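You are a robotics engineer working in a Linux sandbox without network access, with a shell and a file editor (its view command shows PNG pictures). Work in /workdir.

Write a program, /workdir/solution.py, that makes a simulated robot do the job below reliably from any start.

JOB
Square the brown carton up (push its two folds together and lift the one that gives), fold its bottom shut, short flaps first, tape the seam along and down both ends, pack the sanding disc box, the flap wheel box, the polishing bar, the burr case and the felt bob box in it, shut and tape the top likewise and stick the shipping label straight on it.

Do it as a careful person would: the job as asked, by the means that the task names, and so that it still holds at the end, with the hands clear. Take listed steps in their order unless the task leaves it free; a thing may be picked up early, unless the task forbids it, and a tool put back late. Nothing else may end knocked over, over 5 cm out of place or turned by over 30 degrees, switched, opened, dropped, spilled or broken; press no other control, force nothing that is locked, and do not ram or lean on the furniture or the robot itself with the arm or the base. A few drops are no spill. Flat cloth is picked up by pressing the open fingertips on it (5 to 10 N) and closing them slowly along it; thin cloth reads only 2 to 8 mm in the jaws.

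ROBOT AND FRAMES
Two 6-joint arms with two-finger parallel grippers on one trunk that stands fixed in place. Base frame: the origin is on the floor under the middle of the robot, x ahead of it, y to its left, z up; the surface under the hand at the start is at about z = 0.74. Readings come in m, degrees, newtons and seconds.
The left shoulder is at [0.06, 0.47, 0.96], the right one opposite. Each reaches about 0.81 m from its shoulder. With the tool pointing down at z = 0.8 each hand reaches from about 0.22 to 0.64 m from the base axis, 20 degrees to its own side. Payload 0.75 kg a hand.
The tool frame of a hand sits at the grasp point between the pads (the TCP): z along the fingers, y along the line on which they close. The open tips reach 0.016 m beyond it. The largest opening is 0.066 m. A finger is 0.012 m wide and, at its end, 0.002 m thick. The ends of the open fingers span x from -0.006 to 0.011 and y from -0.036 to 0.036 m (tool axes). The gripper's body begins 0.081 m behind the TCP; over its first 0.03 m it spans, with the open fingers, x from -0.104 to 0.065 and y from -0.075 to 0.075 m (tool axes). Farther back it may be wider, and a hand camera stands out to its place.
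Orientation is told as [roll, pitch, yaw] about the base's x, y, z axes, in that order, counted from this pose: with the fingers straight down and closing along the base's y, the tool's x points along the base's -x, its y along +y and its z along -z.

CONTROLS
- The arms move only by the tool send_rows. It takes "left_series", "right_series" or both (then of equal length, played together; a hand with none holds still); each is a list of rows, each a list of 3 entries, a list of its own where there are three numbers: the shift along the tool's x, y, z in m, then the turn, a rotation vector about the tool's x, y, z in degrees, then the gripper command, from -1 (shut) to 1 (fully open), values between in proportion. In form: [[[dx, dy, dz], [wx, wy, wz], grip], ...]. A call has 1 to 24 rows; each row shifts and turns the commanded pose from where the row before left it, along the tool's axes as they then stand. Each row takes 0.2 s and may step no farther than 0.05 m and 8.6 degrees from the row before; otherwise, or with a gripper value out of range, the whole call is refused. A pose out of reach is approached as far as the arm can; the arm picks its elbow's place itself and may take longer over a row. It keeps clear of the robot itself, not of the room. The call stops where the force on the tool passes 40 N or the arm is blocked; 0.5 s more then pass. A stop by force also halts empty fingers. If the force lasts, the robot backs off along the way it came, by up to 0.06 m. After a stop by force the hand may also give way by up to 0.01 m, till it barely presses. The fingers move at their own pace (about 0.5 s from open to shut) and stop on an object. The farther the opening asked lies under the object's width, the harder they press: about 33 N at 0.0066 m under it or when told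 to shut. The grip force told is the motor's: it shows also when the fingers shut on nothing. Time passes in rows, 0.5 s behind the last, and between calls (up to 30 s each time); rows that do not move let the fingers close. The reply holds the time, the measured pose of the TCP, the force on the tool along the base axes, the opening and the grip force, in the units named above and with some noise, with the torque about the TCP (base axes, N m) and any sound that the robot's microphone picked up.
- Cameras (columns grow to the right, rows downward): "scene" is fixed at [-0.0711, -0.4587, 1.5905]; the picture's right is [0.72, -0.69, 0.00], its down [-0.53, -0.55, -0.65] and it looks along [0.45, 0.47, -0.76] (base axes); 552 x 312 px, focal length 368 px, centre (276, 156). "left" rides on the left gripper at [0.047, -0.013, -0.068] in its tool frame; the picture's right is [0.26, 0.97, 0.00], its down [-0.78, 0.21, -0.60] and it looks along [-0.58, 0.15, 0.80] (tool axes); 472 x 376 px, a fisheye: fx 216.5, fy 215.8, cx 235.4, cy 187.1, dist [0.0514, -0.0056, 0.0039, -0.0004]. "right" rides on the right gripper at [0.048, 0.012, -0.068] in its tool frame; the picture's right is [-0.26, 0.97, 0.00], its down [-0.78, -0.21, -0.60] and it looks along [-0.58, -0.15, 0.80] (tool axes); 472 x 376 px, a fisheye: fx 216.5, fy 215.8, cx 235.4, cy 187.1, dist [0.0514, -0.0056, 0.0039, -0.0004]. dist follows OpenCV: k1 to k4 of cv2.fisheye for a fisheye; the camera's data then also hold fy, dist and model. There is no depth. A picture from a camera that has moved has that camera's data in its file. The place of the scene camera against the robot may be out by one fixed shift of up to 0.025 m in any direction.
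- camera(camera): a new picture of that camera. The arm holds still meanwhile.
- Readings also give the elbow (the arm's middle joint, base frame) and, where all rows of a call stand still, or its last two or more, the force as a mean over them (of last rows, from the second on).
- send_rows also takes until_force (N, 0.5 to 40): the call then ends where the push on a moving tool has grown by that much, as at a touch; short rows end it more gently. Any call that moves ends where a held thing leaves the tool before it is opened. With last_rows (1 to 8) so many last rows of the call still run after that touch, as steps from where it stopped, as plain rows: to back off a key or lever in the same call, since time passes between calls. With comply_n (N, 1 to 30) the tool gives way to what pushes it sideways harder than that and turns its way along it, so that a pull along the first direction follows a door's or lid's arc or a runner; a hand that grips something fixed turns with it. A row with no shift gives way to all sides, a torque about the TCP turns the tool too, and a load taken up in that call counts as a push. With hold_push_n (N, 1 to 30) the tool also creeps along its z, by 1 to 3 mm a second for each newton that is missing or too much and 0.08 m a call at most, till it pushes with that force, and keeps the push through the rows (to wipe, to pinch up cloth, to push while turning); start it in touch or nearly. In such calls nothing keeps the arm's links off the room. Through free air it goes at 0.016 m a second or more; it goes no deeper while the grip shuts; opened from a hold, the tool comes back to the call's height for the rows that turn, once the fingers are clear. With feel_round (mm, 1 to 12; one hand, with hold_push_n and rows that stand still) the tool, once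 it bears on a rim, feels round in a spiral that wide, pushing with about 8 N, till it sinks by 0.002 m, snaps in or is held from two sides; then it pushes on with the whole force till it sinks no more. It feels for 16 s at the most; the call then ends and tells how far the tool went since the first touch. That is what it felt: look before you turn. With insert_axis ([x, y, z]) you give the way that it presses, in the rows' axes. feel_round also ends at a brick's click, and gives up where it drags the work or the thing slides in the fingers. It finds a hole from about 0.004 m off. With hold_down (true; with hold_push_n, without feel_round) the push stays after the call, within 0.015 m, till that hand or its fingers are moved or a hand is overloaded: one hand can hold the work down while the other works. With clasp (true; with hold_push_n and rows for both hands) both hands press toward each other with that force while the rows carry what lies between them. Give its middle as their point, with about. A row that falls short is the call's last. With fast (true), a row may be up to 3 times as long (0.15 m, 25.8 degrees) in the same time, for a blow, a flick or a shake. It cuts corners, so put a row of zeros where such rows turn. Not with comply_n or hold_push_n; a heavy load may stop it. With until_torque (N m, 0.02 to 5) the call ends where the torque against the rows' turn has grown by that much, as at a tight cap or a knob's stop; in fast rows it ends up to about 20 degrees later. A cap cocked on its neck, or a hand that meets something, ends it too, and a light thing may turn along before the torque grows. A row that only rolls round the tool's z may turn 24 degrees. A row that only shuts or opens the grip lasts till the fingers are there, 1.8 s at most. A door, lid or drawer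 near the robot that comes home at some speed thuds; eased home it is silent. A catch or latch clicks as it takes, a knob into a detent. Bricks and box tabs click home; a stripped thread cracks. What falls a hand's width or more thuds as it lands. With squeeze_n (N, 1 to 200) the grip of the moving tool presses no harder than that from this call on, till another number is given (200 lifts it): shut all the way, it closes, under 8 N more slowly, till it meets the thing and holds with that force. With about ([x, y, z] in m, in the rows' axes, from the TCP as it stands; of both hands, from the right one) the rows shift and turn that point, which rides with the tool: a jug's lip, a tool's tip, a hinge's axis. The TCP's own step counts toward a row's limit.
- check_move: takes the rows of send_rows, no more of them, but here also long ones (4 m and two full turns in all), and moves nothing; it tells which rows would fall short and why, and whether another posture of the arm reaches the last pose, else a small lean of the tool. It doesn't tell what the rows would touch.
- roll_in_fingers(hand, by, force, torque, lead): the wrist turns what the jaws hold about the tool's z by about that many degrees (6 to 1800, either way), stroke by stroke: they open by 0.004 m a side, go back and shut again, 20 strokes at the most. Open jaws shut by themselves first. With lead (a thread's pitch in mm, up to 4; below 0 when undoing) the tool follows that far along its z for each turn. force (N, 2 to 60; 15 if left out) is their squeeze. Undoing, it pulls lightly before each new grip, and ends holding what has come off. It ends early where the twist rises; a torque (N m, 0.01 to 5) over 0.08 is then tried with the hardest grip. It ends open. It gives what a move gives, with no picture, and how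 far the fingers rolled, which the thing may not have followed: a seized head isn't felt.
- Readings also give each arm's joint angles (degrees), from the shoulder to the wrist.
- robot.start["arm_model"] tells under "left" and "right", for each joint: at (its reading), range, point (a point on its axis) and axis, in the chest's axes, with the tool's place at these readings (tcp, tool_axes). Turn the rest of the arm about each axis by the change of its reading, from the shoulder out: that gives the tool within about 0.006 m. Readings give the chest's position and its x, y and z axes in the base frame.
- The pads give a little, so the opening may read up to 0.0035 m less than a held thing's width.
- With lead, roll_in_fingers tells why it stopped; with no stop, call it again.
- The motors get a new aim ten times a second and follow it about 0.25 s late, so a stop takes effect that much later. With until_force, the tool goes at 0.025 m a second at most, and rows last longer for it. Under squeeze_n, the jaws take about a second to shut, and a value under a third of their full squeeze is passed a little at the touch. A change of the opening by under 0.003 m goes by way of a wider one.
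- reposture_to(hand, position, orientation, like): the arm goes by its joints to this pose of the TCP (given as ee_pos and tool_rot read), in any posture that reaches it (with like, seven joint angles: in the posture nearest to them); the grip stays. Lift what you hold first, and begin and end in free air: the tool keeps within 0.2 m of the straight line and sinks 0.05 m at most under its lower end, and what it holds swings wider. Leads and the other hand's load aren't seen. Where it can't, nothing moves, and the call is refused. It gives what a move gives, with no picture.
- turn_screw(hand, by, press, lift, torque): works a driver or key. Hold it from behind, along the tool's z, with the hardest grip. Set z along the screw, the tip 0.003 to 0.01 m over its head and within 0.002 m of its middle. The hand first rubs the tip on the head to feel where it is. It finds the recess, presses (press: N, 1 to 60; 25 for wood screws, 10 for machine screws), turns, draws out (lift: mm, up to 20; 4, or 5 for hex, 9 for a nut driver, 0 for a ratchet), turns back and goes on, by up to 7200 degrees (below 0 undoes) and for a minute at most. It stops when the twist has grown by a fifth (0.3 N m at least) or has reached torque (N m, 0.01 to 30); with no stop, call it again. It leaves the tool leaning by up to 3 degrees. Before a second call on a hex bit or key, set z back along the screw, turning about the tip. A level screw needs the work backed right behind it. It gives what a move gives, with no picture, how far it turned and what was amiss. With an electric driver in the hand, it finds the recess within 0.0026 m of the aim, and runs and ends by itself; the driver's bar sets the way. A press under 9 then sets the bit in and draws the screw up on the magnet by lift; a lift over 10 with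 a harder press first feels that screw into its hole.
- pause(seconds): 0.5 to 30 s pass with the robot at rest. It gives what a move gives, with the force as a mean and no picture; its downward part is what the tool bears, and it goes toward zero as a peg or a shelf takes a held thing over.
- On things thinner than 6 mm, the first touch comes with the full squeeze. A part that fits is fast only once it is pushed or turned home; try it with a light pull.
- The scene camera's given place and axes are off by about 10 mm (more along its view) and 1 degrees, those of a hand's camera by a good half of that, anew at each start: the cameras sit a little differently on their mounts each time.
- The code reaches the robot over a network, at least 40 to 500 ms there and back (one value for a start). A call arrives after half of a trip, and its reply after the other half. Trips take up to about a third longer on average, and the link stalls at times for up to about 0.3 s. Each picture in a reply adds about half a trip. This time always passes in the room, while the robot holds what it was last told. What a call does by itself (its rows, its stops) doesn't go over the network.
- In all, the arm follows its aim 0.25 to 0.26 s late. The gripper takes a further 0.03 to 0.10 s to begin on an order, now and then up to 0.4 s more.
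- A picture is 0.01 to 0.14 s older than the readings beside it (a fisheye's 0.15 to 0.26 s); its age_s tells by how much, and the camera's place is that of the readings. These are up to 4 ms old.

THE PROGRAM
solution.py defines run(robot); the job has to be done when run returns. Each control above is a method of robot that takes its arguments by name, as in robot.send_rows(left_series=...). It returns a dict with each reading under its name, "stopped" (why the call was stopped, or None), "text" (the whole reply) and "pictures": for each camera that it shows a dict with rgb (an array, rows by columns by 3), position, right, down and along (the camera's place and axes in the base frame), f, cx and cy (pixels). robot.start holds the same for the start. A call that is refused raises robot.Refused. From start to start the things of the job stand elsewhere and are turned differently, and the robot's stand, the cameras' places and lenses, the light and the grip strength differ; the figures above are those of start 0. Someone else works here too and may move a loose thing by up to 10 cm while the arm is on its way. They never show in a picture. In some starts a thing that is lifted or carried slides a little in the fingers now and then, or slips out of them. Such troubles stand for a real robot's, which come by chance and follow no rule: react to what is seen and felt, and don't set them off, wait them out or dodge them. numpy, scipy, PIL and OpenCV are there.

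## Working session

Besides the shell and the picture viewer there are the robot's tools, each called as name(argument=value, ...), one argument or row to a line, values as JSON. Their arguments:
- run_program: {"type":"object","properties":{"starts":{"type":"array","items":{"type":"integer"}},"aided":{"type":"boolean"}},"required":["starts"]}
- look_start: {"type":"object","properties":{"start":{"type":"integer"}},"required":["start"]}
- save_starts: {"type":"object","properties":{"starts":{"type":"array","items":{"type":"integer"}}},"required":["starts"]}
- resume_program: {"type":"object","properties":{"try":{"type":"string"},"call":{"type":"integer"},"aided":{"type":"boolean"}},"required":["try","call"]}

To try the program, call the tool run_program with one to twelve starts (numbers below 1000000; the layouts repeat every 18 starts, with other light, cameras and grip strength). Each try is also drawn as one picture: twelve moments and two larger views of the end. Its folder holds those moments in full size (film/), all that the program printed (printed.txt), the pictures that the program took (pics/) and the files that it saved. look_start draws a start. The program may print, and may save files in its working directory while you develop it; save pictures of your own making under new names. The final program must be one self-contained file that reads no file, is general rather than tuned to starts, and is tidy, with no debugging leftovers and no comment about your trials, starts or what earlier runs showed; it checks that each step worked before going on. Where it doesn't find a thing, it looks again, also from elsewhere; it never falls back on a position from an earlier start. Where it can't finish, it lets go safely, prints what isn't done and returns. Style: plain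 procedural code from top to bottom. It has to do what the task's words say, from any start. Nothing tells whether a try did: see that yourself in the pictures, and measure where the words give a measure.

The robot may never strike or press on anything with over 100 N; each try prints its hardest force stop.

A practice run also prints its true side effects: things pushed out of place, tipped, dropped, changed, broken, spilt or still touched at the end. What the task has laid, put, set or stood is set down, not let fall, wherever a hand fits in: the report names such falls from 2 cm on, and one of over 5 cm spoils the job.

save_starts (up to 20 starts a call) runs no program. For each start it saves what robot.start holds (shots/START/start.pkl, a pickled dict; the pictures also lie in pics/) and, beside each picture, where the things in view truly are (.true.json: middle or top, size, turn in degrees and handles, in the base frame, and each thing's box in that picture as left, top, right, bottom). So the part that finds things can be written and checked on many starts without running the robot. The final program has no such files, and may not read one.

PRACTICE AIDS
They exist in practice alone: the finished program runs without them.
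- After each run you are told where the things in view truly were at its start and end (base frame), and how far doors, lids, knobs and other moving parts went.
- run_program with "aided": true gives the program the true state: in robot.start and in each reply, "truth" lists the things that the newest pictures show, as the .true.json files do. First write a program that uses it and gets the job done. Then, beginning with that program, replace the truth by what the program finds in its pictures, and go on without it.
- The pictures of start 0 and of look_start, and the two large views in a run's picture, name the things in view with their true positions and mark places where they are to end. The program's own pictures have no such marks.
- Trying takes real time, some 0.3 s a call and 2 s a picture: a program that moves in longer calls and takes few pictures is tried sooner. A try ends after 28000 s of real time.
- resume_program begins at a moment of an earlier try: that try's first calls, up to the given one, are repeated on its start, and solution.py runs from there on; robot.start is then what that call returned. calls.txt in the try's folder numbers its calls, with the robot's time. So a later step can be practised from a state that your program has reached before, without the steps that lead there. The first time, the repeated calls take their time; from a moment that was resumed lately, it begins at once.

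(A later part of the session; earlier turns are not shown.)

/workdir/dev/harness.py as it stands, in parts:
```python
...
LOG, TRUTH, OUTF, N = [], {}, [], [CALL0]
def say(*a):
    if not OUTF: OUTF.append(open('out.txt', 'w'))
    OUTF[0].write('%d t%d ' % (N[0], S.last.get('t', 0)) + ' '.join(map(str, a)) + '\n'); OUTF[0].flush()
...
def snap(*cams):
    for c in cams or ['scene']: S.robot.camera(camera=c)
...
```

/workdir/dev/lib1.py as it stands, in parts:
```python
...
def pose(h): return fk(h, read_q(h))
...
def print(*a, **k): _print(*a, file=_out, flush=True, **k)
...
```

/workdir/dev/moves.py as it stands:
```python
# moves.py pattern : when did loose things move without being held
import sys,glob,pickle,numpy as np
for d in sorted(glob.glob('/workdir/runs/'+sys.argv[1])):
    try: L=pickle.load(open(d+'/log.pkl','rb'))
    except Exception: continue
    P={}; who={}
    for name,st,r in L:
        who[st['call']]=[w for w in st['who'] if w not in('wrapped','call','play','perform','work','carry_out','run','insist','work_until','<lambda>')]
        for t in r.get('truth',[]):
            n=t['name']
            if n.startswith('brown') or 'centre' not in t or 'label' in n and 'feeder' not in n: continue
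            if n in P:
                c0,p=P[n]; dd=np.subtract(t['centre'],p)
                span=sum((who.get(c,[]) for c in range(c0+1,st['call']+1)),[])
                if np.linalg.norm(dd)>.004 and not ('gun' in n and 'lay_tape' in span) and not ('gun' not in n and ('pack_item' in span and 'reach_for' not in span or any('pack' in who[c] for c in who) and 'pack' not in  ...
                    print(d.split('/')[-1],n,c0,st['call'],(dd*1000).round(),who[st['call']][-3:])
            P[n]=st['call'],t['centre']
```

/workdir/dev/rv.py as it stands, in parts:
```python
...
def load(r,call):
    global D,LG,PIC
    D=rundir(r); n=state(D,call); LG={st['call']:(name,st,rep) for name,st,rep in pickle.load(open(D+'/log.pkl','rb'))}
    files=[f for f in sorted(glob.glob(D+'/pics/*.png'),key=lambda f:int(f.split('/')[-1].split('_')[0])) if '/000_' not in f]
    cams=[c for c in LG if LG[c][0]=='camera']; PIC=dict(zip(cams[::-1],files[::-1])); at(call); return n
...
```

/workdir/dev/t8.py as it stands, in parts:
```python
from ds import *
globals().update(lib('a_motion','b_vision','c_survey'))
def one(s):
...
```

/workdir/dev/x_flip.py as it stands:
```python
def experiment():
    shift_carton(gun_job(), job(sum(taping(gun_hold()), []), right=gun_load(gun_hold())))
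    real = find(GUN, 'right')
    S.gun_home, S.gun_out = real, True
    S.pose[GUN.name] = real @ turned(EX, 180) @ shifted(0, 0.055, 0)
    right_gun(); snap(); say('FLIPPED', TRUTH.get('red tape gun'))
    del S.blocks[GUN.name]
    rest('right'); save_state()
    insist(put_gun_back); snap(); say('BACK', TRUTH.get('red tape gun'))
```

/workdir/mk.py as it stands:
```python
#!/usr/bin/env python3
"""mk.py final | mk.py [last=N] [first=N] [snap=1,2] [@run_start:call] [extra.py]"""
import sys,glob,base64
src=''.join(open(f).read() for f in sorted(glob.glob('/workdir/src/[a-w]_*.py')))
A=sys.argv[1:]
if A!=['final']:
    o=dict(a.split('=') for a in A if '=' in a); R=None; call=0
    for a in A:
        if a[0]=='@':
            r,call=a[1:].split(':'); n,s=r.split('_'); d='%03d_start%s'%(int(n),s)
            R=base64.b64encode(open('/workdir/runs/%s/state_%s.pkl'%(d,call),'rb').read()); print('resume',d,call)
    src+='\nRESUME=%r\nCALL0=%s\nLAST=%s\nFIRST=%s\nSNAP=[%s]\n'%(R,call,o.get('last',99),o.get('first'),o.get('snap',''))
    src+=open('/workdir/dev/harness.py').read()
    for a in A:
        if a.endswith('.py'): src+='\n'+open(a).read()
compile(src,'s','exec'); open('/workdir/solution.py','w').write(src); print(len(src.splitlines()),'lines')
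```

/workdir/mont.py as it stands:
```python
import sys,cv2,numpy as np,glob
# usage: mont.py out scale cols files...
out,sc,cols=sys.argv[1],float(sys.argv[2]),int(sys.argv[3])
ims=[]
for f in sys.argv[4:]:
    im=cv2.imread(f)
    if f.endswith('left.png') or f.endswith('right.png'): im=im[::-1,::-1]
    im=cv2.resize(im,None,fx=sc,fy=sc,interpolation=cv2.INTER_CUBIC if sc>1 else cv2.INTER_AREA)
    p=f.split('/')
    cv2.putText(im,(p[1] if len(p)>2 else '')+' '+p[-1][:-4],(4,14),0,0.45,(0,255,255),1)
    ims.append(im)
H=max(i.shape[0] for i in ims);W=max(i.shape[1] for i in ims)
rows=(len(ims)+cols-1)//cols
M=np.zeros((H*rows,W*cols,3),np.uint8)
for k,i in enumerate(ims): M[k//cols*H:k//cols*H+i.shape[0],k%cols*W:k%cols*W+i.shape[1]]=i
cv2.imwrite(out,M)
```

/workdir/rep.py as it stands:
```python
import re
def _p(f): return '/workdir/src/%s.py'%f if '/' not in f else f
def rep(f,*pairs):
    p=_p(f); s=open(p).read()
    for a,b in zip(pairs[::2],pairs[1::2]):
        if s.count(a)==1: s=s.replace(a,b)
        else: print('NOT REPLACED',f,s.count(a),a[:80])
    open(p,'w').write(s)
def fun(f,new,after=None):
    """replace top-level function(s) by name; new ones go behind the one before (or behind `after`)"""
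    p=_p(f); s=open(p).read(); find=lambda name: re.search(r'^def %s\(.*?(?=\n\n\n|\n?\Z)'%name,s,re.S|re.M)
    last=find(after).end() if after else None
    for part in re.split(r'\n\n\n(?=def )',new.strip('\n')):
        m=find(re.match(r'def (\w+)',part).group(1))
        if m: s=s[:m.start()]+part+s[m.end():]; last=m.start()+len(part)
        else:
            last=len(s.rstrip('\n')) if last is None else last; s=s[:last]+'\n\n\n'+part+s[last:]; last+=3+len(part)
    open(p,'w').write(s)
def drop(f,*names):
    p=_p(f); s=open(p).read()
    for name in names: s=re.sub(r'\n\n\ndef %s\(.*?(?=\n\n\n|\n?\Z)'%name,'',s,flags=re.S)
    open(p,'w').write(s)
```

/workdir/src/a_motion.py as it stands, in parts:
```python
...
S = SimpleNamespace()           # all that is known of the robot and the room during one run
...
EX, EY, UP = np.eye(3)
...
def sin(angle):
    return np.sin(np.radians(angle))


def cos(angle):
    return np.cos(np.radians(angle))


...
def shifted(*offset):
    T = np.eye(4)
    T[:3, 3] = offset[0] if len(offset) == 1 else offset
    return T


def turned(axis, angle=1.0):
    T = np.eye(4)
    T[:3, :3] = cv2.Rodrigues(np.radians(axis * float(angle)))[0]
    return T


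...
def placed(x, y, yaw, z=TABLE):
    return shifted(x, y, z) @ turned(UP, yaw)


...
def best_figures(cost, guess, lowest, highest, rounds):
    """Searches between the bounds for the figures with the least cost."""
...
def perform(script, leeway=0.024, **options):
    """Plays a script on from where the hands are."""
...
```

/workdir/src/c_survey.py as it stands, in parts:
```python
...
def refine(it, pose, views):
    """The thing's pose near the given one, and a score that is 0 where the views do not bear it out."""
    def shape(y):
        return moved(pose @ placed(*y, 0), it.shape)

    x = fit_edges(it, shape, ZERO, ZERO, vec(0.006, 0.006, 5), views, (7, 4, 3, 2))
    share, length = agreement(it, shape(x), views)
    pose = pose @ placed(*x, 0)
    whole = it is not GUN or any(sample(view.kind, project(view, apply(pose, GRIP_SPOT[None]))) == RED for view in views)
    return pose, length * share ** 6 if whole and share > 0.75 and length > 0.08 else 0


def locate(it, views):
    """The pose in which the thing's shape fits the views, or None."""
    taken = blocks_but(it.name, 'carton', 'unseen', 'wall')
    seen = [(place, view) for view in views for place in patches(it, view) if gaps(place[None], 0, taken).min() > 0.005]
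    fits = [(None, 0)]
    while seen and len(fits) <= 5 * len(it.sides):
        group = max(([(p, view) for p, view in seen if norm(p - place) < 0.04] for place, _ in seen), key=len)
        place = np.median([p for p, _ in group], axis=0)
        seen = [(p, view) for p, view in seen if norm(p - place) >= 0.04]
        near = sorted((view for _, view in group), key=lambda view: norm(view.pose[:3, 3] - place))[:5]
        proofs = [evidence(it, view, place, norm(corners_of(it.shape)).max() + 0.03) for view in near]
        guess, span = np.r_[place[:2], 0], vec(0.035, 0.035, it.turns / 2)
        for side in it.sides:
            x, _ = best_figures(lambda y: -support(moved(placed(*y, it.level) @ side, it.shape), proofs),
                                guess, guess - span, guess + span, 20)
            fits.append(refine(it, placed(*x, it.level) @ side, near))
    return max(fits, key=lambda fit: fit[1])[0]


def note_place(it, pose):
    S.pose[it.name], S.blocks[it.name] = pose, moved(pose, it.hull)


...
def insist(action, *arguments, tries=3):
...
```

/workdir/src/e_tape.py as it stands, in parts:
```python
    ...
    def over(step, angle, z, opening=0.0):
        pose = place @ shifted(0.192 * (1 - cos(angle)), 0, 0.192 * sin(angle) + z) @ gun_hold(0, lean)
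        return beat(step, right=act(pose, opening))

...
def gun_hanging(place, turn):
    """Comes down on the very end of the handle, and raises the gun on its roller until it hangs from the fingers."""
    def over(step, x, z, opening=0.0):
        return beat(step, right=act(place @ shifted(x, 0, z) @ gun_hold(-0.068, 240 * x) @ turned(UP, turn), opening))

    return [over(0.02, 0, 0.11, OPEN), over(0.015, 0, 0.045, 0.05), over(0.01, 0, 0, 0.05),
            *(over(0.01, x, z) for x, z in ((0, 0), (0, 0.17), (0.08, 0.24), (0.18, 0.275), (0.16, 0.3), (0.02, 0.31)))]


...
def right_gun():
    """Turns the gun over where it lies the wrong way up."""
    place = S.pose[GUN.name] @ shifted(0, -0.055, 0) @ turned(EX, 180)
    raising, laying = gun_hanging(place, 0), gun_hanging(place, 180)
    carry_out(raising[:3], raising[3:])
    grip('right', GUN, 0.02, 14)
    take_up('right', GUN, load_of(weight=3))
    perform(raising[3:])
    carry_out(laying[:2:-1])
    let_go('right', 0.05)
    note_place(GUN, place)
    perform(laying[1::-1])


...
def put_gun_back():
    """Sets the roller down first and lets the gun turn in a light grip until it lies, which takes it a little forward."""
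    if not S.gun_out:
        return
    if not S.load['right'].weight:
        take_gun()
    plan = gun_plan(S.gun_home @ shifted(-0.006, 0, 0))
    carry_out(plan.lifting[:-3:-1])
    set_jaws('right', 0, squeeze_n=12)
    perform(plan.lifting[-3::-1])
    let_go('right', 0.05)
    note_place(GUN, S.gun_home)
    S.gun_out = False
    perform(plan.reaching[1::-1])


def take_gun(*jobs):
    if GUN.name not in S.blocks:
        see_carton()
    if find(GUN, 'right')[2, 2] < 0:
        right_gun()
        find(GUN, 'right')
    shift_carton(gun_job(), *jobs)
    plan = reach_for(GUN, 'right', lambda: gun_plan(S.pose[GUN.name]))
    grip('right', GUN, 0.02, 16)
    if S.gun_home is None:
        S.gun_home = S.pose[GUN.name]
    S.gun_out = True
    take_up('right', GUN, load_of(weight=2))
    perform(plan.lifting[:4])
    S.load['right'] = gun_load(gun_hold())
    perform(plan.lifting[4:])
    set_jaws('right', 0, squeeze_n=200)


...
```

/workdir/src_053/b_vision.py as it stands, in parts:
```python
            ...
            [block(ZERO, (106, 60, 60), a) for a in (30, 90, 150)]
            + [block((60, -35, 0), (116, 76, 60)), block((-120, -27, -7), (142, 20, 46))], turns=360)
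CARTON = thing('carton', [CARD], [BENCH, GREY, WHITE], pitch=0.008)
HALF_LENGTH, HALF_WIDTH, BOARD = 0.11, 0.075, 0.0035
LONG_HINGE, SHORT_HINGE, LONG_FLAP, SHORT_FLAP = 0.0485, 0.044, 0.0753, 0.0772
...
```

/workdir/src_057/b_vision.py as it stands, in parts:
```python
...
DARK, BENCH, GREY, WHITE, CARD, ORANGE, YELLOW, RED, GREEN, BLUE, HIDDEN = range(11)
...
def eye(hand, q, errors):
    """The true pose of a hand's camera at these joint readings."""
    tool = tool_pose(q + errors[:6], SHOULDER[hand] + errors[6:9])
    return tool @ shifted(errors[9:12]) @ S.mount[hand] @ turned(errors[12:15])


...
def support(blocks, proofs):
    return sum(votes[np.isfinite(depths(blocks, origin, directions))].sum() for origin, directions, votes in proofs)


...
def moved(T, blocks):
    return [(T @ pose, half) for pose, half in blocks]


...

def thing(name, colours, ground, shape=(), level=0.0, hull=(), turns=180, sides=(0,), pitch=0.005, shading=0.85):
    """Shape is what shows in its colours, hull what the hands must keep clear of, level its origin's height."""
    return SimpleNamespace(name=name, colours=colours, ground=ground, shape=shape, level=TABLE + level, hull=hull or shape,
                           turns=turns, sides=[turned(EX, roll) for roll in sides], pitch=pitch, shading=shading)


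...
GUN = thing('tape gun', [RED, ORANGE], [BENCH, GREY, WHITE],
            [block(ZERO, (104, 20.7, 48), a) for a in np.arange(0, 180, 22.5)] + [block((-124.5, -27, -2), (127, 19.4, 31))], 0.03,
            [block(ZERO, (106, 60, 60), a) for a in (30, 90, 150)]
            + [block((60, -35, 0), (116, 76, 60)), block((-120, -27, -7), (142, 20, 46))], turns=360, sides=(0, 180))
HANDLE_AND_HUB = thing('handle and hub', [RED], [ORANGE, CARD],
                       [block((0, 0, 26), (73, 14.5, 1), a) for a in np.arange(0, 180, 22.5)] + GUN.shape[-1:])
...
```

```bash
cd /workdir; tail -12 runs/058_start47/out.txt | cut -c1-200; python dev/lg.py 58_47 156 172 r | cut -c1-220; ls runs/058_start47/pics/*scene.png runs/058_start47/film/*; python mont.py view/a.png 1 2 $(ls runs/058_start47/pics/*scene.png | tail -1) $(ls runs/058_start47/film/* | tail -3)
```

```text
148 t482    move_carton l err[-1  1 -3] F[ 0  0 -3] w50.0 r err[ 2 -1 -2] F[-2  0 -2] w49.6 | (386.0 -18.5 864)? yaw -31.5 tilt 90 wall 89.9 b[87 87 52 52] t[0 0 - -] 
156 t493    agreement 0.88 1.61
156 t493  SEEN (352.7 -49.5) yaw -31.5 wall 91 up[84 84 54 55] low[1 1 2 1] roll 0 cpu 9
156 t493  TRUE (352.0 -53.0 864) yaw -31.5 tilt 90 wall 89.9 b[87 87 52 52] t[0? 0 - 0]
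158 t505    place tape gun [ 0.453 -0.252  0.77 ] 0
161 t515    right_gun r err[1 0 2] F[1 1 2] w49.6 |  
162 t517    right_gun r err[ 1  1 -1] F[1 1 2] w49.6 |  
166 t532    right_gun r err[ 2 -2 -1] F[ 0  0 -8] w21.8 | (352.0 -53.0 864) yaw -31.5 tilt 90 wall 89.9 b[87 87 52 52] t[0? 0 - 0?] roller[  94 -247  -52] meas[ 240 -163   84] aim[ 237 -156  107] lead
170 t545    right_gun r err[0 0 0] F[ 1  1 -2] w21.8 |  roller[232 -88 -64] meas[ 169 -128    1] aim[ 174 -126    6] lead 13 tilt -16 droop+19.1 pry+0.4 c[ 65  -2 -37] M[ 0.1 -0.2 -0.1]
172 t551 STOP stopped in row 16 (right hand): the force on the tool passed its limit at 44 N (the readings are from after the stop); the commanded pose is now the measured one t: 554.8 left_ee_pos: [0
172 t554 TROUBLE an arm was stopped on its way ['experiment', 'right_gun', 'carry_out', 'perform', 'play']
172 t554 END FAILED in 5: an arm was stopped on its way cpu 26
157 505.8 travel r err[3 0 1] F[-5 -2 -2] w65.9 [ 32.  -1. 105.   0.  70.  -0.] [-0.1  0.4 -0.6 -0.2  0.1  0.1] [[0.413, -0.265, 0.769], 0.0, 0] 
159 512.9 travel r err[2 0 0] F[0 0 2] w65.9 [  38.    1.  126.   -0.   52. -142.] [-0.2 -0.  -0.1 -0.  -0.3  0.1] [[0.413, -0.265, 0.769], 0.0, 0] 
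160 513.7 travel r err[2 0 0] F[1 0 3] w65.9 [  38.    1.  126.   -0.   52. -142.] [-0.2 -0.   0.  -0.  -0.3  0.1] [[0.413, -0.265, 0.769], 0.0, 0] 
161 515.4 right_gun r err[1 0 2] F[1 1 2] w49.6 [  38.   11.  130.   -0.   39. -142.] [-0.1 -0.3 -0.1 -0.   0.  -0.3] [[0.413, -0.265, 0.769], 0.0, 0] 
162 517.0 right_gun r err[ 1  1 -1] F[1 1 2] w49.6 [  38.   19.  131.   -0.   30. -142.] [-0.   0.3 -0.1 -0.  -0.5 -0.2] [[0.413, -0.265, 0.769], 0.0, 0] 
163 519.3 stay r err[ 1  0 -2] F[0 0 6] w21.8 [  38.   19.  131.   -0.   30. -142.] [-0.   0.4  0.  -0.  -0.7 -0.2] [[0.414, -0.264, 0.769], -1.0, 0] 
164 524.7 right_gun r err[ 1 -2  1] F[ 0  0 -6] w22.2 [  38.   -7.  115.   -7.   63. -140.] [-0.4 -0.3  0.2  0.1 -0.1 -0.1] [[0.417, -0.265, 0.879], 0.0, 58] 
165 530.2 right_gun r err[ 1  0 -1] F[ 2  0 -8] w21.8 [  36.   -7.  102.  -19.   62. -139.] [-0.   0.3 -0.1  0.1  0.   0. ] [[0.421, -0.265, 0.947], 180.0, 100] 
166 532.9 right_gun r err[ 2 -2 -1] F[ 0  0 -8] w21.8 [  38.  -10.   99.   -3.   88. -142.] [-0.3  0.1  0.  -0.3 -0.2 -0.1] [[0.313, -0.266, 0.953], -180.0, 104] 
168 538.6 travel r err[0 1 2] F[ 2  2 -5] w21.8 [ 38. -10.  99.  -3.  88. -25.] [ 0.  -0.1 -0.3  0.2  0.  -0.2] [[0.341, -0.286, 0.956], 48.0, 104] 
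169 542.0 travel r err[-1  1  3] F[ 0  0 -6] w21.8 [ 38. -10.  99.  -3.  88.  38.] [ 0.1 -0.2 -0.4  0.2  0.2 -0.1] [[0.322, -0.296, 0.955], 3.0, 104] 
170 545.5 right_gun r err[0 0 0] F[ 1  1 -2] w21.8 [ 35.  -5. 104. -27.  51.  46.] [-0.1  0.1 -0.2  0.2  0.   0.2] [[0.471, -0.299, 0.937], 2.0, 106] 
171 551.0 right_gun r err[4 3 6] F[2 1 7] w43.3 [ 38.  -6. 119.  -2.  64.  39.] [-0.3 -0.6 -0.5  0.4 -0.6  0.7] [[0.267, -0.238, 0.852], 118.0, 74] 
172 554.8 right_gun r err[24 -2 67] F[ 3  2 -5] w51.4 [ 38.  19. 131.  -0.  30.  38.] [ -2.6 -11.1  -2.1  -1.1   8.4   1.4] [[0.242, -0.197, 0.803], 117.0, 44] 
runs/058_start47/film/00_0s.png
runs/058_start47/film/01_27s.png
runs/058_start47/film/02_52s.png
runs/058_start47/film/03_76s.png
runs/058_start47/film/04_94s.png
runs/058_start47/film/05_130s.png
runs/058_start47/film/06_158s.png
runs/058_start47/film/07_228s.png
runs/058_start47/film/08_315s.png
runs/058_start47/film/09_401s.png
runs/058_start47/film/10_471s.png
runs/058_start47/film/11_555s.png
runs/058_start47/pics/185_scene.png
runs/058_start47/pics/204_scene.png
```

View /workdir/view/a.png

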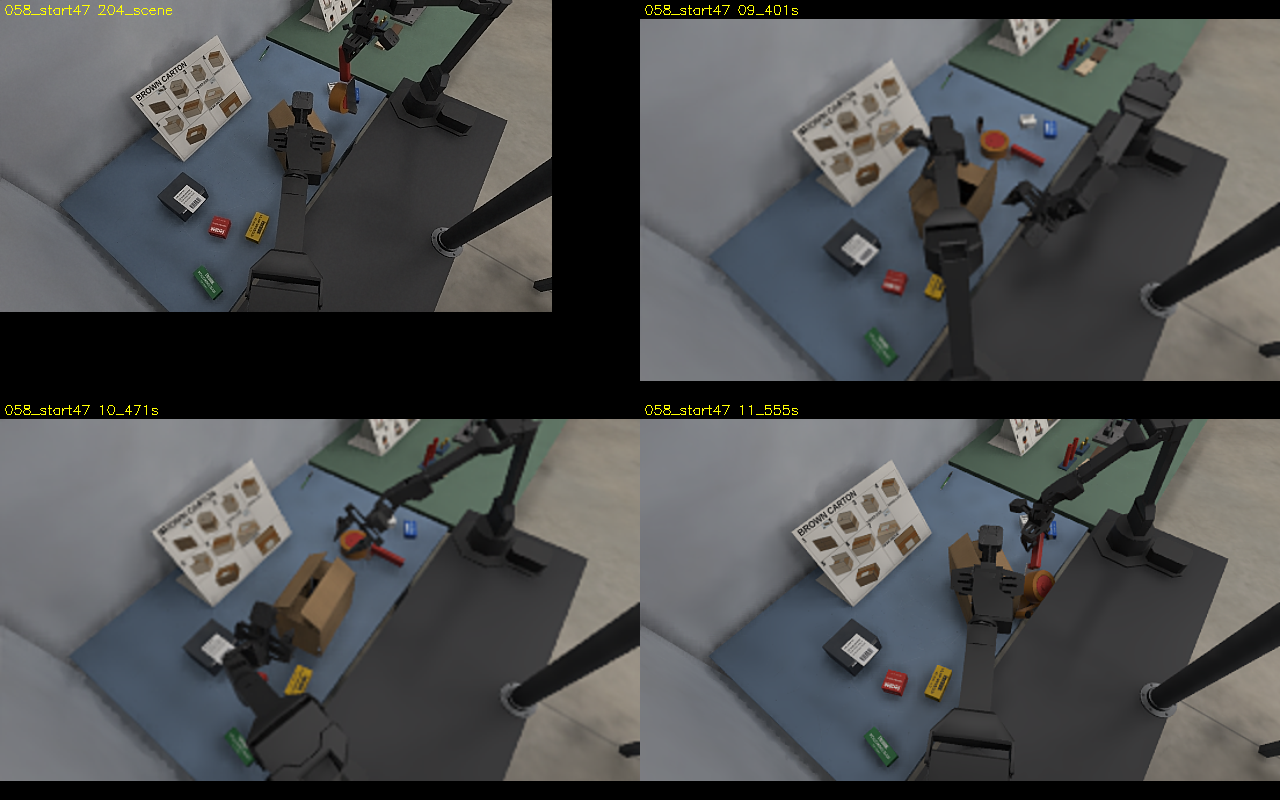

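```bash
cd /workdir; python - <<'E'
import glob,pickle
for d in sorted(glob.glob('runs/0[3-5]*')):
    try: L=pickle.load(open(d+'/log.pkl','rb'))
    except Exception: continue
    for i,(name,st,r) in enumerate(L):
        if 'held thing' in str(r.get('stopped')) and 'right' in r['stopped'] and 'pack' not in st.get('who',[]):
            g=[(L[j][1].get('call'),t['centre'],t['yaw'],t.get('tilt')) for j in range(max(0,i-4),min(len(L),i+14)) for t in L[j][2].get('truth',[]) if 'gun' in t['name']]
            print(d,st.get('call'),st.get('who',[])[-5:-2],g[:1],g[-1:])
E
python dev/rv.py "
load('58_47',160)
for c in (162,164,165,166,169,170,171):
    at(c); print(c,measured('right')[:3,3],measured('right')[:3,2],TRUTH['red tape gun'])
" | cut -c1-330
```

```text
runs/053_start8 163 ['see_gun_hold', 'go_to_start', 'travel'] [(159, [0.618, -0.279, 0.82], 8.0, 21)] [(176, [0.486, -0.251, 0.767], 64.0, 176)]
runs/054_start2 224 ['take_gun', 'wrapped', 'perform'] [(220, [0.522, -0.268, 0.769], -2.0, 0)] [(237, [0.526, -0.281, 0.769], 0.0, 0)]
runs/054_start3 221 ['take_gun', 'wrapped', 'perform'] [(217, [0.484, -0.252, 0.769], 14.0, 0)] [(234, [0.487, -0.295, 0.769], 24.0, 0)]
runs/055_start9 419 ['take_gun', 'wrapped', 'perform'] [(415, [0.489, -0.15, 0.769], 10.0, 0)] [(432, [0.479, -0.172, 0.769], 7.0, 0)]
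runs/055_start9 513 ['take_gun', 'wrapped', 'perform'] [(509, [0.48, -0.161, 0.769], 1.0, 0)] [(526, [0.477, -0.169, 0.769], 2.0, 0)]
runs/057_start28 187 ['carry_out', 'go_to_start', 'travel'] [(183, [0.176, 0.051, 0.97], -29.0, 91)] [(198, [0.371, -0.097, 0.769], 4.0, 0)]
162 [ 0.299 -0.279  0.763] [ 0.005  0.003 -1.   ] {'name': 'red tape gun', 'centre': [0.413, -0.265, 0.769], 'size': [0.307, 0.125, 0.058], 'yaw': 0.0, 'tilt': 0, 'foot_top_z': [0.74, 0.798], 'handles': [[0.32, -0.282, 0.769]], 'call': 162}
164 [ 0.341 -0.282  0.972] [ 0.185  0.003 -0.983] {'name': 'red tape gun', 'centre': [0.417, -0.265, 0.879], 'size': [0.307, 0.125, 0.058], 'yaw': 0.0, 'tilt': 58, 'foot_top_z': [0.732, 1.026], 'handles': [[0.368, -0.283, 0.959]], 'call': 164}
165 [ 0.416 -0.28   1.063] [ 0.479  0.001 -0.878] {'name': 'red tape gun', 'centre': [0.421, -0.265, 0.947], 'size': [0.307, 0.125, 0.058], 'yaw': 180.0, 'tilt': 100, 'foot_top_z': [0.791, 1.103], 'handles': [[0.437, -0.282, 1.039]], 'call': 165}
166 [ 0.32  -0.281  1.073] [ 0.087 -0.004 -0.996] {'name': 'red tape gun', 'centre': [0.313, -0.266, 0.953], 'size': [0.307, 0.125, 0.058], 'yaw': -180.0, 'tilt': 104, 'foot_top_z': [0.797, 1.109], 'handles': [[0.335, -0.283, 1.044]], 'call': 166}
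169 [ 0.317 -0.279  1.076] [ 0.086  0.007 -0.996] {'name': 'red tape gun', 'centre': [0.322, -0.296, 0.955], 'size': [0.307, 0.125, 0.058], 'yaw': 3.0, 'tilt': 104, 'foot_top_z': [0.798, 1.112], 'handles': [[0.3, -0.279, 1.046]], 'call': 169}
170 [ 0.455 -0.28   1.06 ] [ 0.62   0.004 -0.785] {'name': 'red tape gun', 'centre': [0.471, -0.299, 0.937], 'size': [0.307, 0.125, 0.058], 'yaw': 2.0, 'tilt': 106, 'foot_top_z': [0.78, 1.093], 'handles': [[0.446, -0.282, 1.027]], 'call': 170}
171 [ 0.316 -0.277  0.952] [ 0.08   0.024 -0.997] {'name': 'red tape gun', 'centre': [0.267, -0.238, 0.852], 'size': [0.307, 0.125, 0.058], 'yaw': 118.0, 'tilt': 74, 'foot_top_z': [0.686, 1.018], 'handles': [[0.293, -0.267, 0.939]], 'call': 171}
```

```bash
cd /workdir; cat > /tmp/e.py <<'E'
import sys; sys.path+=['/workdir','/workdir/dev']
from rep import *
rep('e_tape','''            *(over(0.01, x, z) for x, z in ((0, 0), (0, 0.17), (0.08, 0.24), (0.18, 0.275), (0.16, 0.3), (0.02, 0.31)))]''',
'''            *(over(0.01, 0.27 * (1 - cos(angle)), 0.27 * sin(angle)) for angle in range(6, 80, 12)),
            over(0.01, 0.19, 0.295), over(0.01, 0.02, 0.31)]''',
'''    """Turns the gun over where it lies the wrong way up."""
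    place = S.pose[GUN.name] @ shifted(0, -0.055, 0) @ turned(EX, 180)
    raising, laying = gun_hanging(place, 0), gun_hanging(place, 180)''','''    """Picks up a gun that has fallen the wrong way up, and lays it in its place."""
    raising, laying = gun_hanging(S.pose[GUN.name] @ shifted(0, -0.055, 0) @ turned(EX, 180), 0), gun_hanging(S.gun_home, 180)''',
'''    note_place(GUN, place)
    perform(laying[1::-1])''','''    note_place(GUN, S.gun_home)
    perform(laying[:1])''',
'''[2, 2] < 0:
        right_gun()''','''[2, 2] < 0 and S.gun_out:
        right_gun()''')
E
python /tmp/e.py; ./mk.py @58_47:156 snap=5 dev/x_flip.py
```

```text
resume 058_start47 156
2138 lines
```

resume_program(
  try="058_start47",
  call=156,
  aided=true,
)

```text
start 47: the program ran to its end; ended at 750 s after 123 calls; force stops 0; side effects: none; picture: runs/059_start47/film.png
truly, at the start (base frame, m): brown carton middle [0.395, 0.1, 0.742], turned -90.0 degrees; sanding disc box middle [0.395, 0.35, 0.759], turned 22.0 degrees; brown carton inside top [0.353, 0.1, 0.818], turned -90.0 degrees; flap wheel box middle [0.293, 0.277, 0.758], turned 104.0 degrees; polishing bar middle [0.311, 0.498, 0.753], turned 170.0 degrees; burr case middle [0.326, -0.464, 0.751], turned -60.0 degrees; felt bob box middle [0.416, -0.443, 0.757], turned -136.0 degrees; shipping label middle [0.523, 0.345, 0.815], turned -90.0 degrees; brown carton back bottom flap middle [0.309, -0.05, 0.751], turned to 0.0 degrees (shut 90.0, open 0.0); brown carton back wall middle [0.395, -0.05, 0.751], turned to 178.0 degrees (shut 90.0, open 0.0); label feeder middle [0.561, 0.345, 0.777], turned -90.0 degrees; brown carton back top flap middle [0.481, -0.05, 0.751], turned to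 0.0 degrees (shut 90.0, open 0.0); brown carton front bottom flap middle [0.309, 0.1, 0.742], turned to 0.0 degrees (shut 90.0, open 0.0); brown carton left wall middle [0.395, 0.135, 0.748], turned to 2.0 degrees (shut 90.0, open 0.0); brown carton left bottom flap middle [0.313, 0.135, 0.748], turned to 0.0 degrees (shut 90.0, open 0.0); brown carton left top flap middle [0.477, 0.135, 0.748], turned to 0.0 degrees (shut 90.0, open 0.0)
truly, at the end (base frame, m): brown carton middle [0.312, -0.119, 0.864], turned -31.0 degrees; sanding disc box middle [0.395, 0.35, 0.759], turned 22.0 degrees; flap wheel box middle [0.293, 0.277, 0.758], turned 104.0 degrees; polishing bar middle [0.311, 0.498, 0.753], turned 170.0 degrees; burr case middle [0.326, -0.464, 0.751], turned -60.0 degrees; felt bob box middle [0.416, -0.443, 0.757], turned -136.0 degrees; shipping label middle [0.523, 0.345, 0.815], turned -90.0 degrees; brown carton right wall middle [0.448, -0.111, 0.864], turned to 89.9 degrees (shut 90.0, open 0.0); brown carton right bottom flap middle [0.415, -0.091, 0.91], turned to 87.1 degrees (shut 90.0, open 0.0); red tape gun middle [0.404, -0.296, 0.767], turned 1.0 degrees; brown carton front bottom flap middle [0.328, -0.093, 0.935], turned to 52.3 degrees (shut 90.0, open 0.0); brown carton right top flap middle [0.448, -0.111, 0.782], turned to 0.0 degrees (shut 90.0, open 0.0); brown carton back bottom flap middle [0.376, -0.013, 0.935], turned to 52.3 degrees (shut 90.0, open 0.0); brown carton back wall middle [0.392, 0.013, 0.864], turned to 90.1 degrees (shut 90.0, open 0.0); brown carton front top flap middle [0.313, -0.118, 0.778], turned to 0.7 degrees (shut 90.0, open 0.0); brown carton left bottom flap middle [0.289, -0.015, 0.91], turned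 to 87.1 degrees (shut 90.0, open 0.0)
truly, parts that move: brown carton back bottom flap turns from 90 (shut) to 0 (open) degrees: 0 at the start, 0 to 53 on the way, 52.3 at the end; brown carton back wall turns from 90 (shut) to 0 (open) degrees: 178 at the start, 90.1 to 178 on the way, 90.1 at the end; brown carton back top flap turns from 90 (shut) to 0 (open) degrees: 0 at the start, 0 to 1.9 on the way, 1.9 at the end; brown carton front bottom flap turns from 90 (shut) to 0 (open) degrees: 0 at the start, 0 to 53.1 on the way, 52.3 at the end; brown carton left wall turns from 90 (shut) to 0 (open) degrees: 2 at the start, 2 to 89.9 on the way, 89.9 at the end; brown carton left bottom flap turns from 90 (shut) to 0 (open) degrees: 0 at the start, 0 to 87.5 on the way, 87.1 at the end; brown carton left top flap turns from 90 (shut) to 0 (open) degrees: 0 at the start, 0 to 0 on the way, -0 at the end; brown carton right bottom flap turns from 90 (shut) to 0 (open) degrees: 87.4 at the start, 87.1 to 87.4 on the way, 87.1 at the end
FAILED in 5: the tape gun is not to be found
```

```bash
cd /workdir; grep -v -e agreem -e TRUE runs/059_start47/out.txt | cut -c1-130
```

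```text
158 t496    place tape gun [ 0.453 -0.252  0.77 ] 0
161 t506    right_gun r err[ 1 -1  1] F[2 1 3] w49.6 |  
162 t508    right_gun r err[ 0  1 -1] F[1 1 3] w49.6 |  
166 t524    right_gun r err[0 0 0] F[ 1 -1 -8] w21.8 | (352.0 -53.0 864) yaw -31.5 tilt 90 wall 89.9 b[87 87 52 52] t[0? 0 - 0?] r
170 t537    right_gun r err[0 1 0] F[ 0  1 -2] w21.8 |  roller[257 -68 -71] meas[ 213 -100   -6] aim[219 -98  -1] lead 13 tilt -15
172 t547    right_gun r err[0 0 0] F[0 2 4] w21.8 | (352.0 -53.0 864) yaw -31.5 tilt 90 wall 89.9 b[87 87 52 52] t[0 0? - 0] rolle
174 t548    place tape gun [ 0.453 -0.252  0.77 ] 0
175 t550    right_gun r err[ 0 -3 -3] F[ 0  0 -4] w65.9 |  
176 t550 FLIPPED {'name': 'red tape gun', 'centre': [0.404, -0.296, 0.767], 'size': [0.307, 0.125, 0.058], 'yaw': 1.0, 'tilt': 176
180 t557  SEEN (352.1 -48.7) yaw -31.7 wall 91 up[90 84 54 54] low[1 0 2 1] roll 0 cpu 6
208 t616 TROUBLE the tape gun is not to be found ['insist', 'put_gun_back', 'take_gun', 'find', 'search_for']
214 t624  SEEN (352.8 -48.9) yaw -31.4 wall 91 up[90 84 55 53] low[0 1 3 0] roll 0 cpu 5
242 t682 TROUBLE the tape gun is not to be found ['insist', 'put_gun_back', 'take_gun', 'find', 'search_for']
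248 t690  SEEN (352.4 -48.8) yaw -31.6 wall 91 up[91 84 54 54] low[0 1 3 1] roll 0 cpu 3
276 t745 TROUBLE the tape gun is not to be found ['insist', 'put_gun_back', 'take_gun', 'find', 'search_for']
279 t750 END FAILED in 5: the tape gun is not to be found cpu 35
```

```bash
cd /workdir; python dev/rv.py "
load('59_47',180); cs=cams('find',181)[:2]; ims=[]
P=placed(.404,-.296+.004,1,.77)@turned(EX,180)@shifted(.0355,.0105,0)
for c in cs:
    v=view_at(c); p,s=refine(GUN,P,[v]); print(c,p[:3,3],s,agreement(GUN,moved(p,GUN.shape),[v]),patches(GUN,v)); ims+=[draw(v,moved(p,GUN.shape),2,box=200),draw(v,moved(p,GUN.shape),2,True,box=200)]
sheet(ims,4)"
```

```text
276 [ 0.44  -0.302  0.77 ] 0 (np.float64(0.0), np.float64(0.0)) []
273 [ 0.44  -0.302  0.77 ] 0 (np.float64(0.0), np.float64(0.0)) []
```

View /workdir/view/a.png

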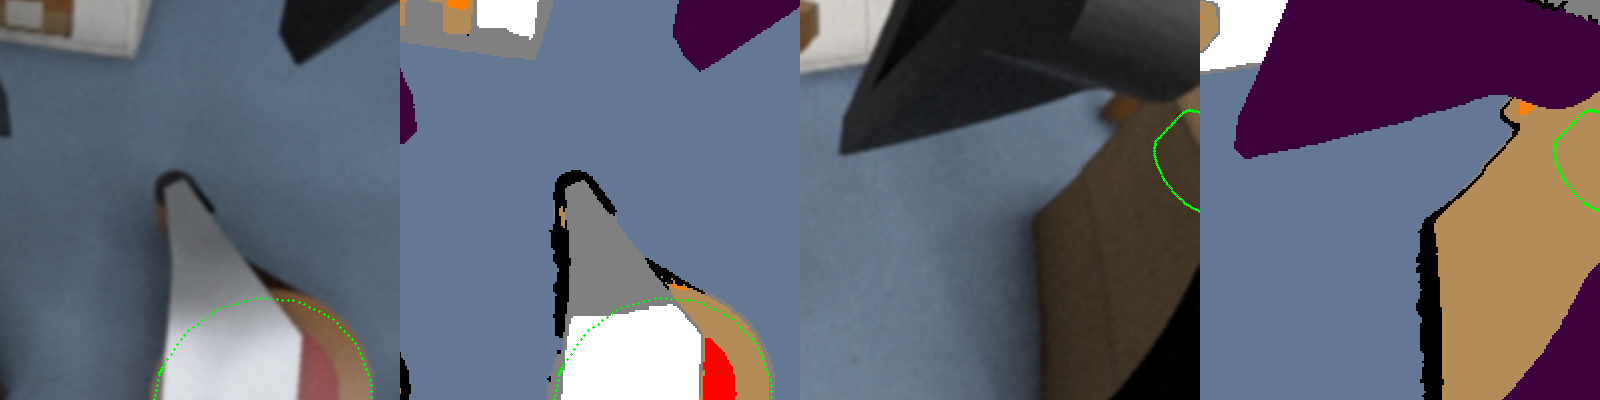

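```bash
cd /workdir; python dev/rv.py "
load('59_47',180); cs=cams('find',181)[::-1][:2]; ims=[]
P=placed(.404,-.296+.004,1,.77)@turned(EX,180)@shifted(.0355,.0105,0)
for c in cs:
    v=view_at(c); p=P; print(c,patches(GUN,v)); ims+=[draw(v,moved(p,GUN.shape),1.5,box=200),draw(v,moved(p,GUN.shape),1.5,True,box=200)]
sheet(ims,4)"
```

```text
182 [[ 0.327 -0.277  0.77 ]
 [ 0.451 -0.335  0.77 ]]
184 [[ 0.312 -0.278  0.77 ]
 [ 0.453 -0.331  0.77 ]]
```

View /workdir/view/a.png

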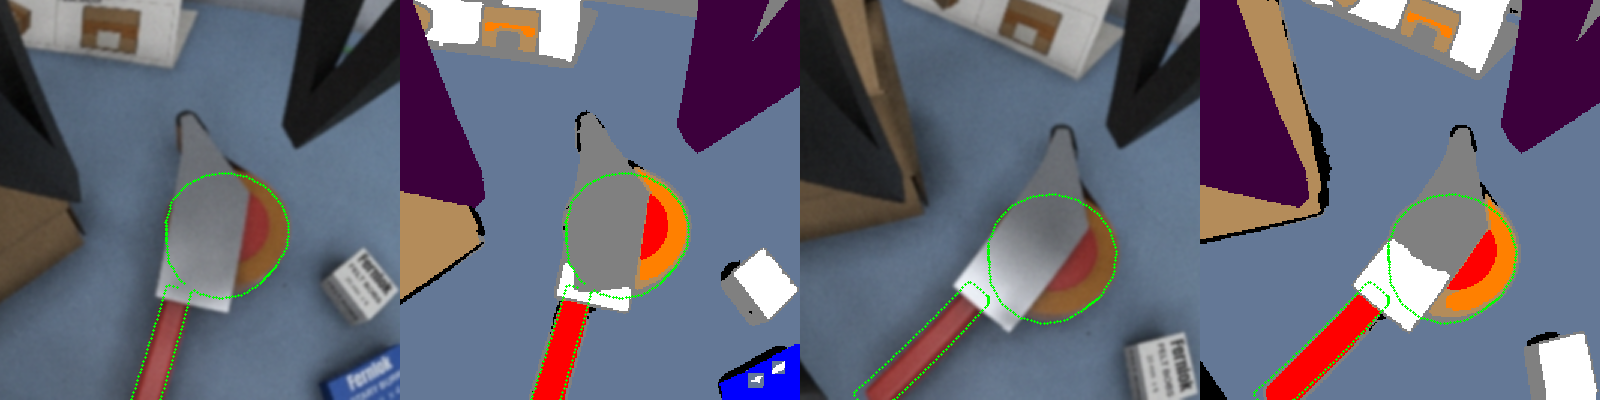

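```bash
cd /workdir; cat > /tmp/e.py <<'E'
import sys; sys.path+=['/workdir','/workdir/dev']
from rep import *
rep('b_vision','turns=180, sides=(0,), pitch','turns=180, lying=np.eye(4), pitch',
'turns=turns, sides=[turned(EX, roll) for roll in sides], pitch','turns=turns, lying=lying, pitch',
''', turns=360, sides=(0, 180))
''',''', turns=360)
UPTURNED_GUN = thing(GUN.name, GUN.colours, [BENCH], GUN.shape, 0.025, turns=360, lying=turned(EX, 180) @ shifted(0, -0.03, 0))
''')
rep('c_survey','whole = it is not GUN or','whole = it.name != GUN.name or',
'len(fits) <= 5 * len(it.sides):','len(fits) <= 5:',
'''        for side in it.sides:
            x, _ = best_figures(lambda y: -support(moved(placed(*y, it.level) @ side, it.shape), proofs),
                                guess, guess - span, guess + span, 20)
            fits.append(refine(it, placed(*x, it.level) @ side, near))
    return max(fits, key=lambda fit: fit[1])[0]''','''        x, _ = best_figures(lambda y: -support(moved(placed(*y, it.level) @ it.lying, it.shape), proofs),
                            guess, guess - span, guess + span, 20)
        fits.append(refine(it, placed(*x, it.level) @ it.lying, near))
    pose, score = max(fits, key=lambda fit: fit[1])
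    return locate(UPTURNED_GUN, views) if not score and it is GUN and S.gun_out else pose''')
rep('e_tape',' < 0 and S.gun_out:',' < 0:')
E
python /tmp/e.py; python dev/rv.py "
load('59_47',180); cs=cams('find',181)[::-1][:3]
for c in cs: print(c,locate(GUN,[view_at(c)]))
"; cat > dev/x_flip2.py <<'E'
def experiment():
    insist(put_gun_back); snap(); say('BACK', TRUTH.get('red tape gun'))
E
./mk.py @59_47:180 dev/x_flip2.py
```

```text
182 [[ 1.     0.004  0.     0.447]
 [ 0.004 -1.    -0.    -0.304]
 [-0.     0.    -1.     0.765]
 [ 0.     0.     0.     1.   ]]
184 [[ 1.     0.024  0.     0.446]
 [ 0.024 -1.    -0.    -0.303]
 [-0.     0.    -1.     0.765]
 [ 0.     0.     0.     1.   ]]
187 None
resume 059_start47 180
2132 lines
```

resume_program(
  try="059_start47",
  call=180,
  aided=true,
)

```text
start 47: the program ran to its end; ended at 661 s after 41 calls; force stops 0; side effects: none; picture: runs/060_start47/film.png
truly, at the start (base frame, m): brown carton middle [0.395, 0.1, 0.742], turned -90.0 degrees; sanding disc box middle [0.395, 0.35, 0.759], turned 22.0 degrees; brown carton inside top [0.353, 0.1, 0.818], turned -90.0 degrees; flap wheel box middle [0.293, 0.277, 0.758], turned 104.0 degrees; polishing bar middle [0.311, 0.498, 0.753], turned 170.0 degrees; burr case middle [0.326, -0.464, 0.751], turned -60.0 degrees; felt bob box middle [0.416, -0.443, 0.757], turned -136.0 degrees; shipping label middle [0.523, 0.345, 0.815], turned -90.0 degrees; brown carton back bottom flap middle [0.309, -0.05, 0.751], turned to 0.0 degrees (shut 90.0, open 0.0); brown carton back wall middle [0.395, -0.05, 0.751], turned to 178.0 degrees (shut 90.0, open 0.0); label feeder middle [0.561, 0.345, 0.777], turned -90.0 degrees; brown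 carton back top flap middle [0.481, -0.05, 0.751], turned to 0.0 degrees (shut 90.0, open 0.0); brown carton front bottom flap middle [0.309, 0.1, 0.742], turned to 0.0 degrees (shut 90.0, open 0.0); brown carton left wall middle [0.395, 0.135, 0.748], turned to 2.0 degrees (shut 90.0, open 0.0); brown carton left bottom flap middle [0.313, 0.135, 0.748], turned to 0.0 degrees (shut 90.0, open 0.0); brown carton left top flap middle [0.477, 0.135, 0.748], turned to 0.0 degrees (shut 90.0, open 0.0)
truly, at the end (base frame, m): brown carton middle [0.312, -0.119, 0.864], turned -31.0 degrees; sanding disc box middle [0.395, 0.35, 0.759], turned 22.0 degrees; flap wheel box middle [0.293, 0.277, 0.758], turned 104.0 degrees; polishing bar middle [0.311, 0.498, 0.753], turned 170.0 degrees; burr case middle [0.326, -0.464, 0.751], turned -60.0 degrees; felt bob box middle [0.416, -0.443, 0.757], turned -136.0 degrees; shipping label middle [0.523, 0.345, 0.815], turned -90.0 degrees; red tape gun middle [0.412, -0.265, 0.769], turned -1.0 degrees; brown carton left bottom flap middle [0.289, -0.015, 0.91], turned to 87.1 degrees (shut 90.0, open 0.0); brown carton front top flap middle [0.313, -0.118, 0.778], turned to 0.7 degrees (shut 90.0, open 0.0); brown carton right wall middle [0.448, -0.111, 0.864], turned to 89.9 degrees (shut 90.0, open 0.0); brown carton back bottom flap middle [0.376, -0.013, 0.935], turned to 52.3 degrees (shut 90.0, open 0.0); brown carton front bottom flap middle [0.328, -0.093, 0.935], turned to 52.3 degrees (shut 90.0, open 0.0); brown carton right bottom flap middle [0.415, -0.091, 0.91], turned to 87.1 degrees (shut 90.0, open 0.0); brown carton right top flap middle [0.448, -0.111, 0.782], turned to 0.0 degrees (shut 90.0, open 0.0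); brown carton left wall middle [0.257, 0.005, 0.864], turned to 89.9 degrees (shut 90.0, open 0.0)
truly, parts that move: brown carton back bottom flap turns from 90 (shut) to 0 (open) degrees: 0 at the start, 0 to 52.3 on the way, 52.3 at the end; brown carton back wall turns from 90 (shut) to 0 (open) degrees: 178 at the start, 90.1 to 178 on the way, 90.1 at the end; brown carton back top flap turns from 90 (shut) to 0 (open) degrees: 0 at the start, 0 to 1.9 on the way, 1.9 at the end; brown carton front bottom flap turns from 90 (shut) to 0 (open) degrees: 0 at the start, 0 to 52.3 on the way, 52.3 at the end; brown carton left wall turns from 90 (shut) to 0 (open) degrees: 2 at the start, 2 to 89.9 on the way, 89.9 at the end; brown carton left bottom flap turns from 90 (shut) to 0 (open) degrees: 0 at the start, 0 to 87.1 on the way, 87.1 at the end; brown carton left top flap turns from 90 (shut) to 0 (open) degrees: 0 at the start, 0 to 0 on the way, -0 at the end; brown carton right bottom flap turns from 90 (shut) to 0 (open) degrees: 87.1 at the start, 87.1 to 87.1 on the way, 87.1 at the end
ok
```

```bash
cd /workdir; grep -v -e agreem -e TRUE runs/060_start47/out.txt | cut -c1-130
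```

```text
183 t558  SEEN (351.9 -48.2) yaw -31.6 wall 92 up[90 84 54 54] low[1 0 3 1] roll 0 cpu 4
185 t565    place tape gun [ 0.446 -0.304  0.765] 0
187 t569    place tape gun [ 0.447 -0.302  0.765] 2
189 t578    right_gun r err[2 0 0] F[1 1 2] w50.0 |  
190 t579    right_gun r err[-1  0  0] F[1 1 2] w50.0 |  
194 t596    right_gun r err[ 0 -2  0] F[ 2  1 -7] w21.8 | (352.0 -53.0 864) yaw -31.5 tilt 90 wall 89.9 b[87 87 52 52] t[- 0 - 0] 
197 t609    right_gun r err[-1 -1  0] F[ 0  1 -2] w21.8 |  roller[221   1 -48] meas[ 215 -102   -6] aim[218 -97   3] lead 2 tilt 1
199 t618    right_gun r err[1 1 0] F[ 2 -1  6] w21.8 | (352.0 -53.0 864) yaw -31.5 tilt 90 wall 89.9 b[87 87 52 52] t[- 0 - 0] rol
200 t619    place tape gun [ 0.453 -0.252  0.77 ] 0
201 t621    right_gun r err[-1  1 -3] F[-1  0 -4] w65.9 |  
203 t624    place tape gun [ 0.457 -0.256  0.77 ] -2
206 t631    place tape gun [ 0.455 -0.257  0.77 ] -2
208 t635    reach_for r err[-1 -1  2] F[2 0 2] w50.0 |  
210 t637    reach_for r err[ 1  1 -1] F[1 1 2] w50.0 |  
212 t643    take_gun r err[-1  2 -2] F[ 0 -1 -7] w21.8 | (352.0 -53.0 864)? yaw -31.5 tilt 90 wall 89.9 b[87 87 52 52] t[0 0? - 0]
213 t646    take_gun r err[1 2 1] F[ 0  1 -7] w21.8 | (352.0 -53.0 864) yaw -31.5 tilt 90 wall 89.9 b[87 87 52 52] t[0 0? - 0] rol
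216 t651    put_gun_back r err[2 4 3] F[ 0  0 -1] w21.8 |  roller[ 316 -105  -74] meas[ 317 -107  -76] aim[ 317 -105  -69] lead 38
218 t657    put_gun_back r err[ 2 -1  0] F[ 2 -1  5] w21.8 | (352.0 -53.0 864)? yaw -31.5 tilt 90 wall 89.9 b[87 87 52 52] t[0 0? 
219 t658    place tape gun [ 0.453 -0.252  0.77 ] 0
220 t661    put_gun_back r err[-1  0 -4] F[ 0 -1 -3] w65.9 | (352.0 -53.0 864) yaw -31.5 tilt 90 wall 89.9 b[87 87 52 52] t[0 0? -
221 t661 BACK {'name': 'red tape gun', 'centre': [0.412, -0.265, 0.769], 'size': [0.307, 0.125, 0.058], 'yaw': -1.0, 'tilt': 0, 'f
221 t661 END ok cpu 9
```

```bash
cd /workdir; cp -r src src_061; ./mk.py
```

```text
2129 lines
```

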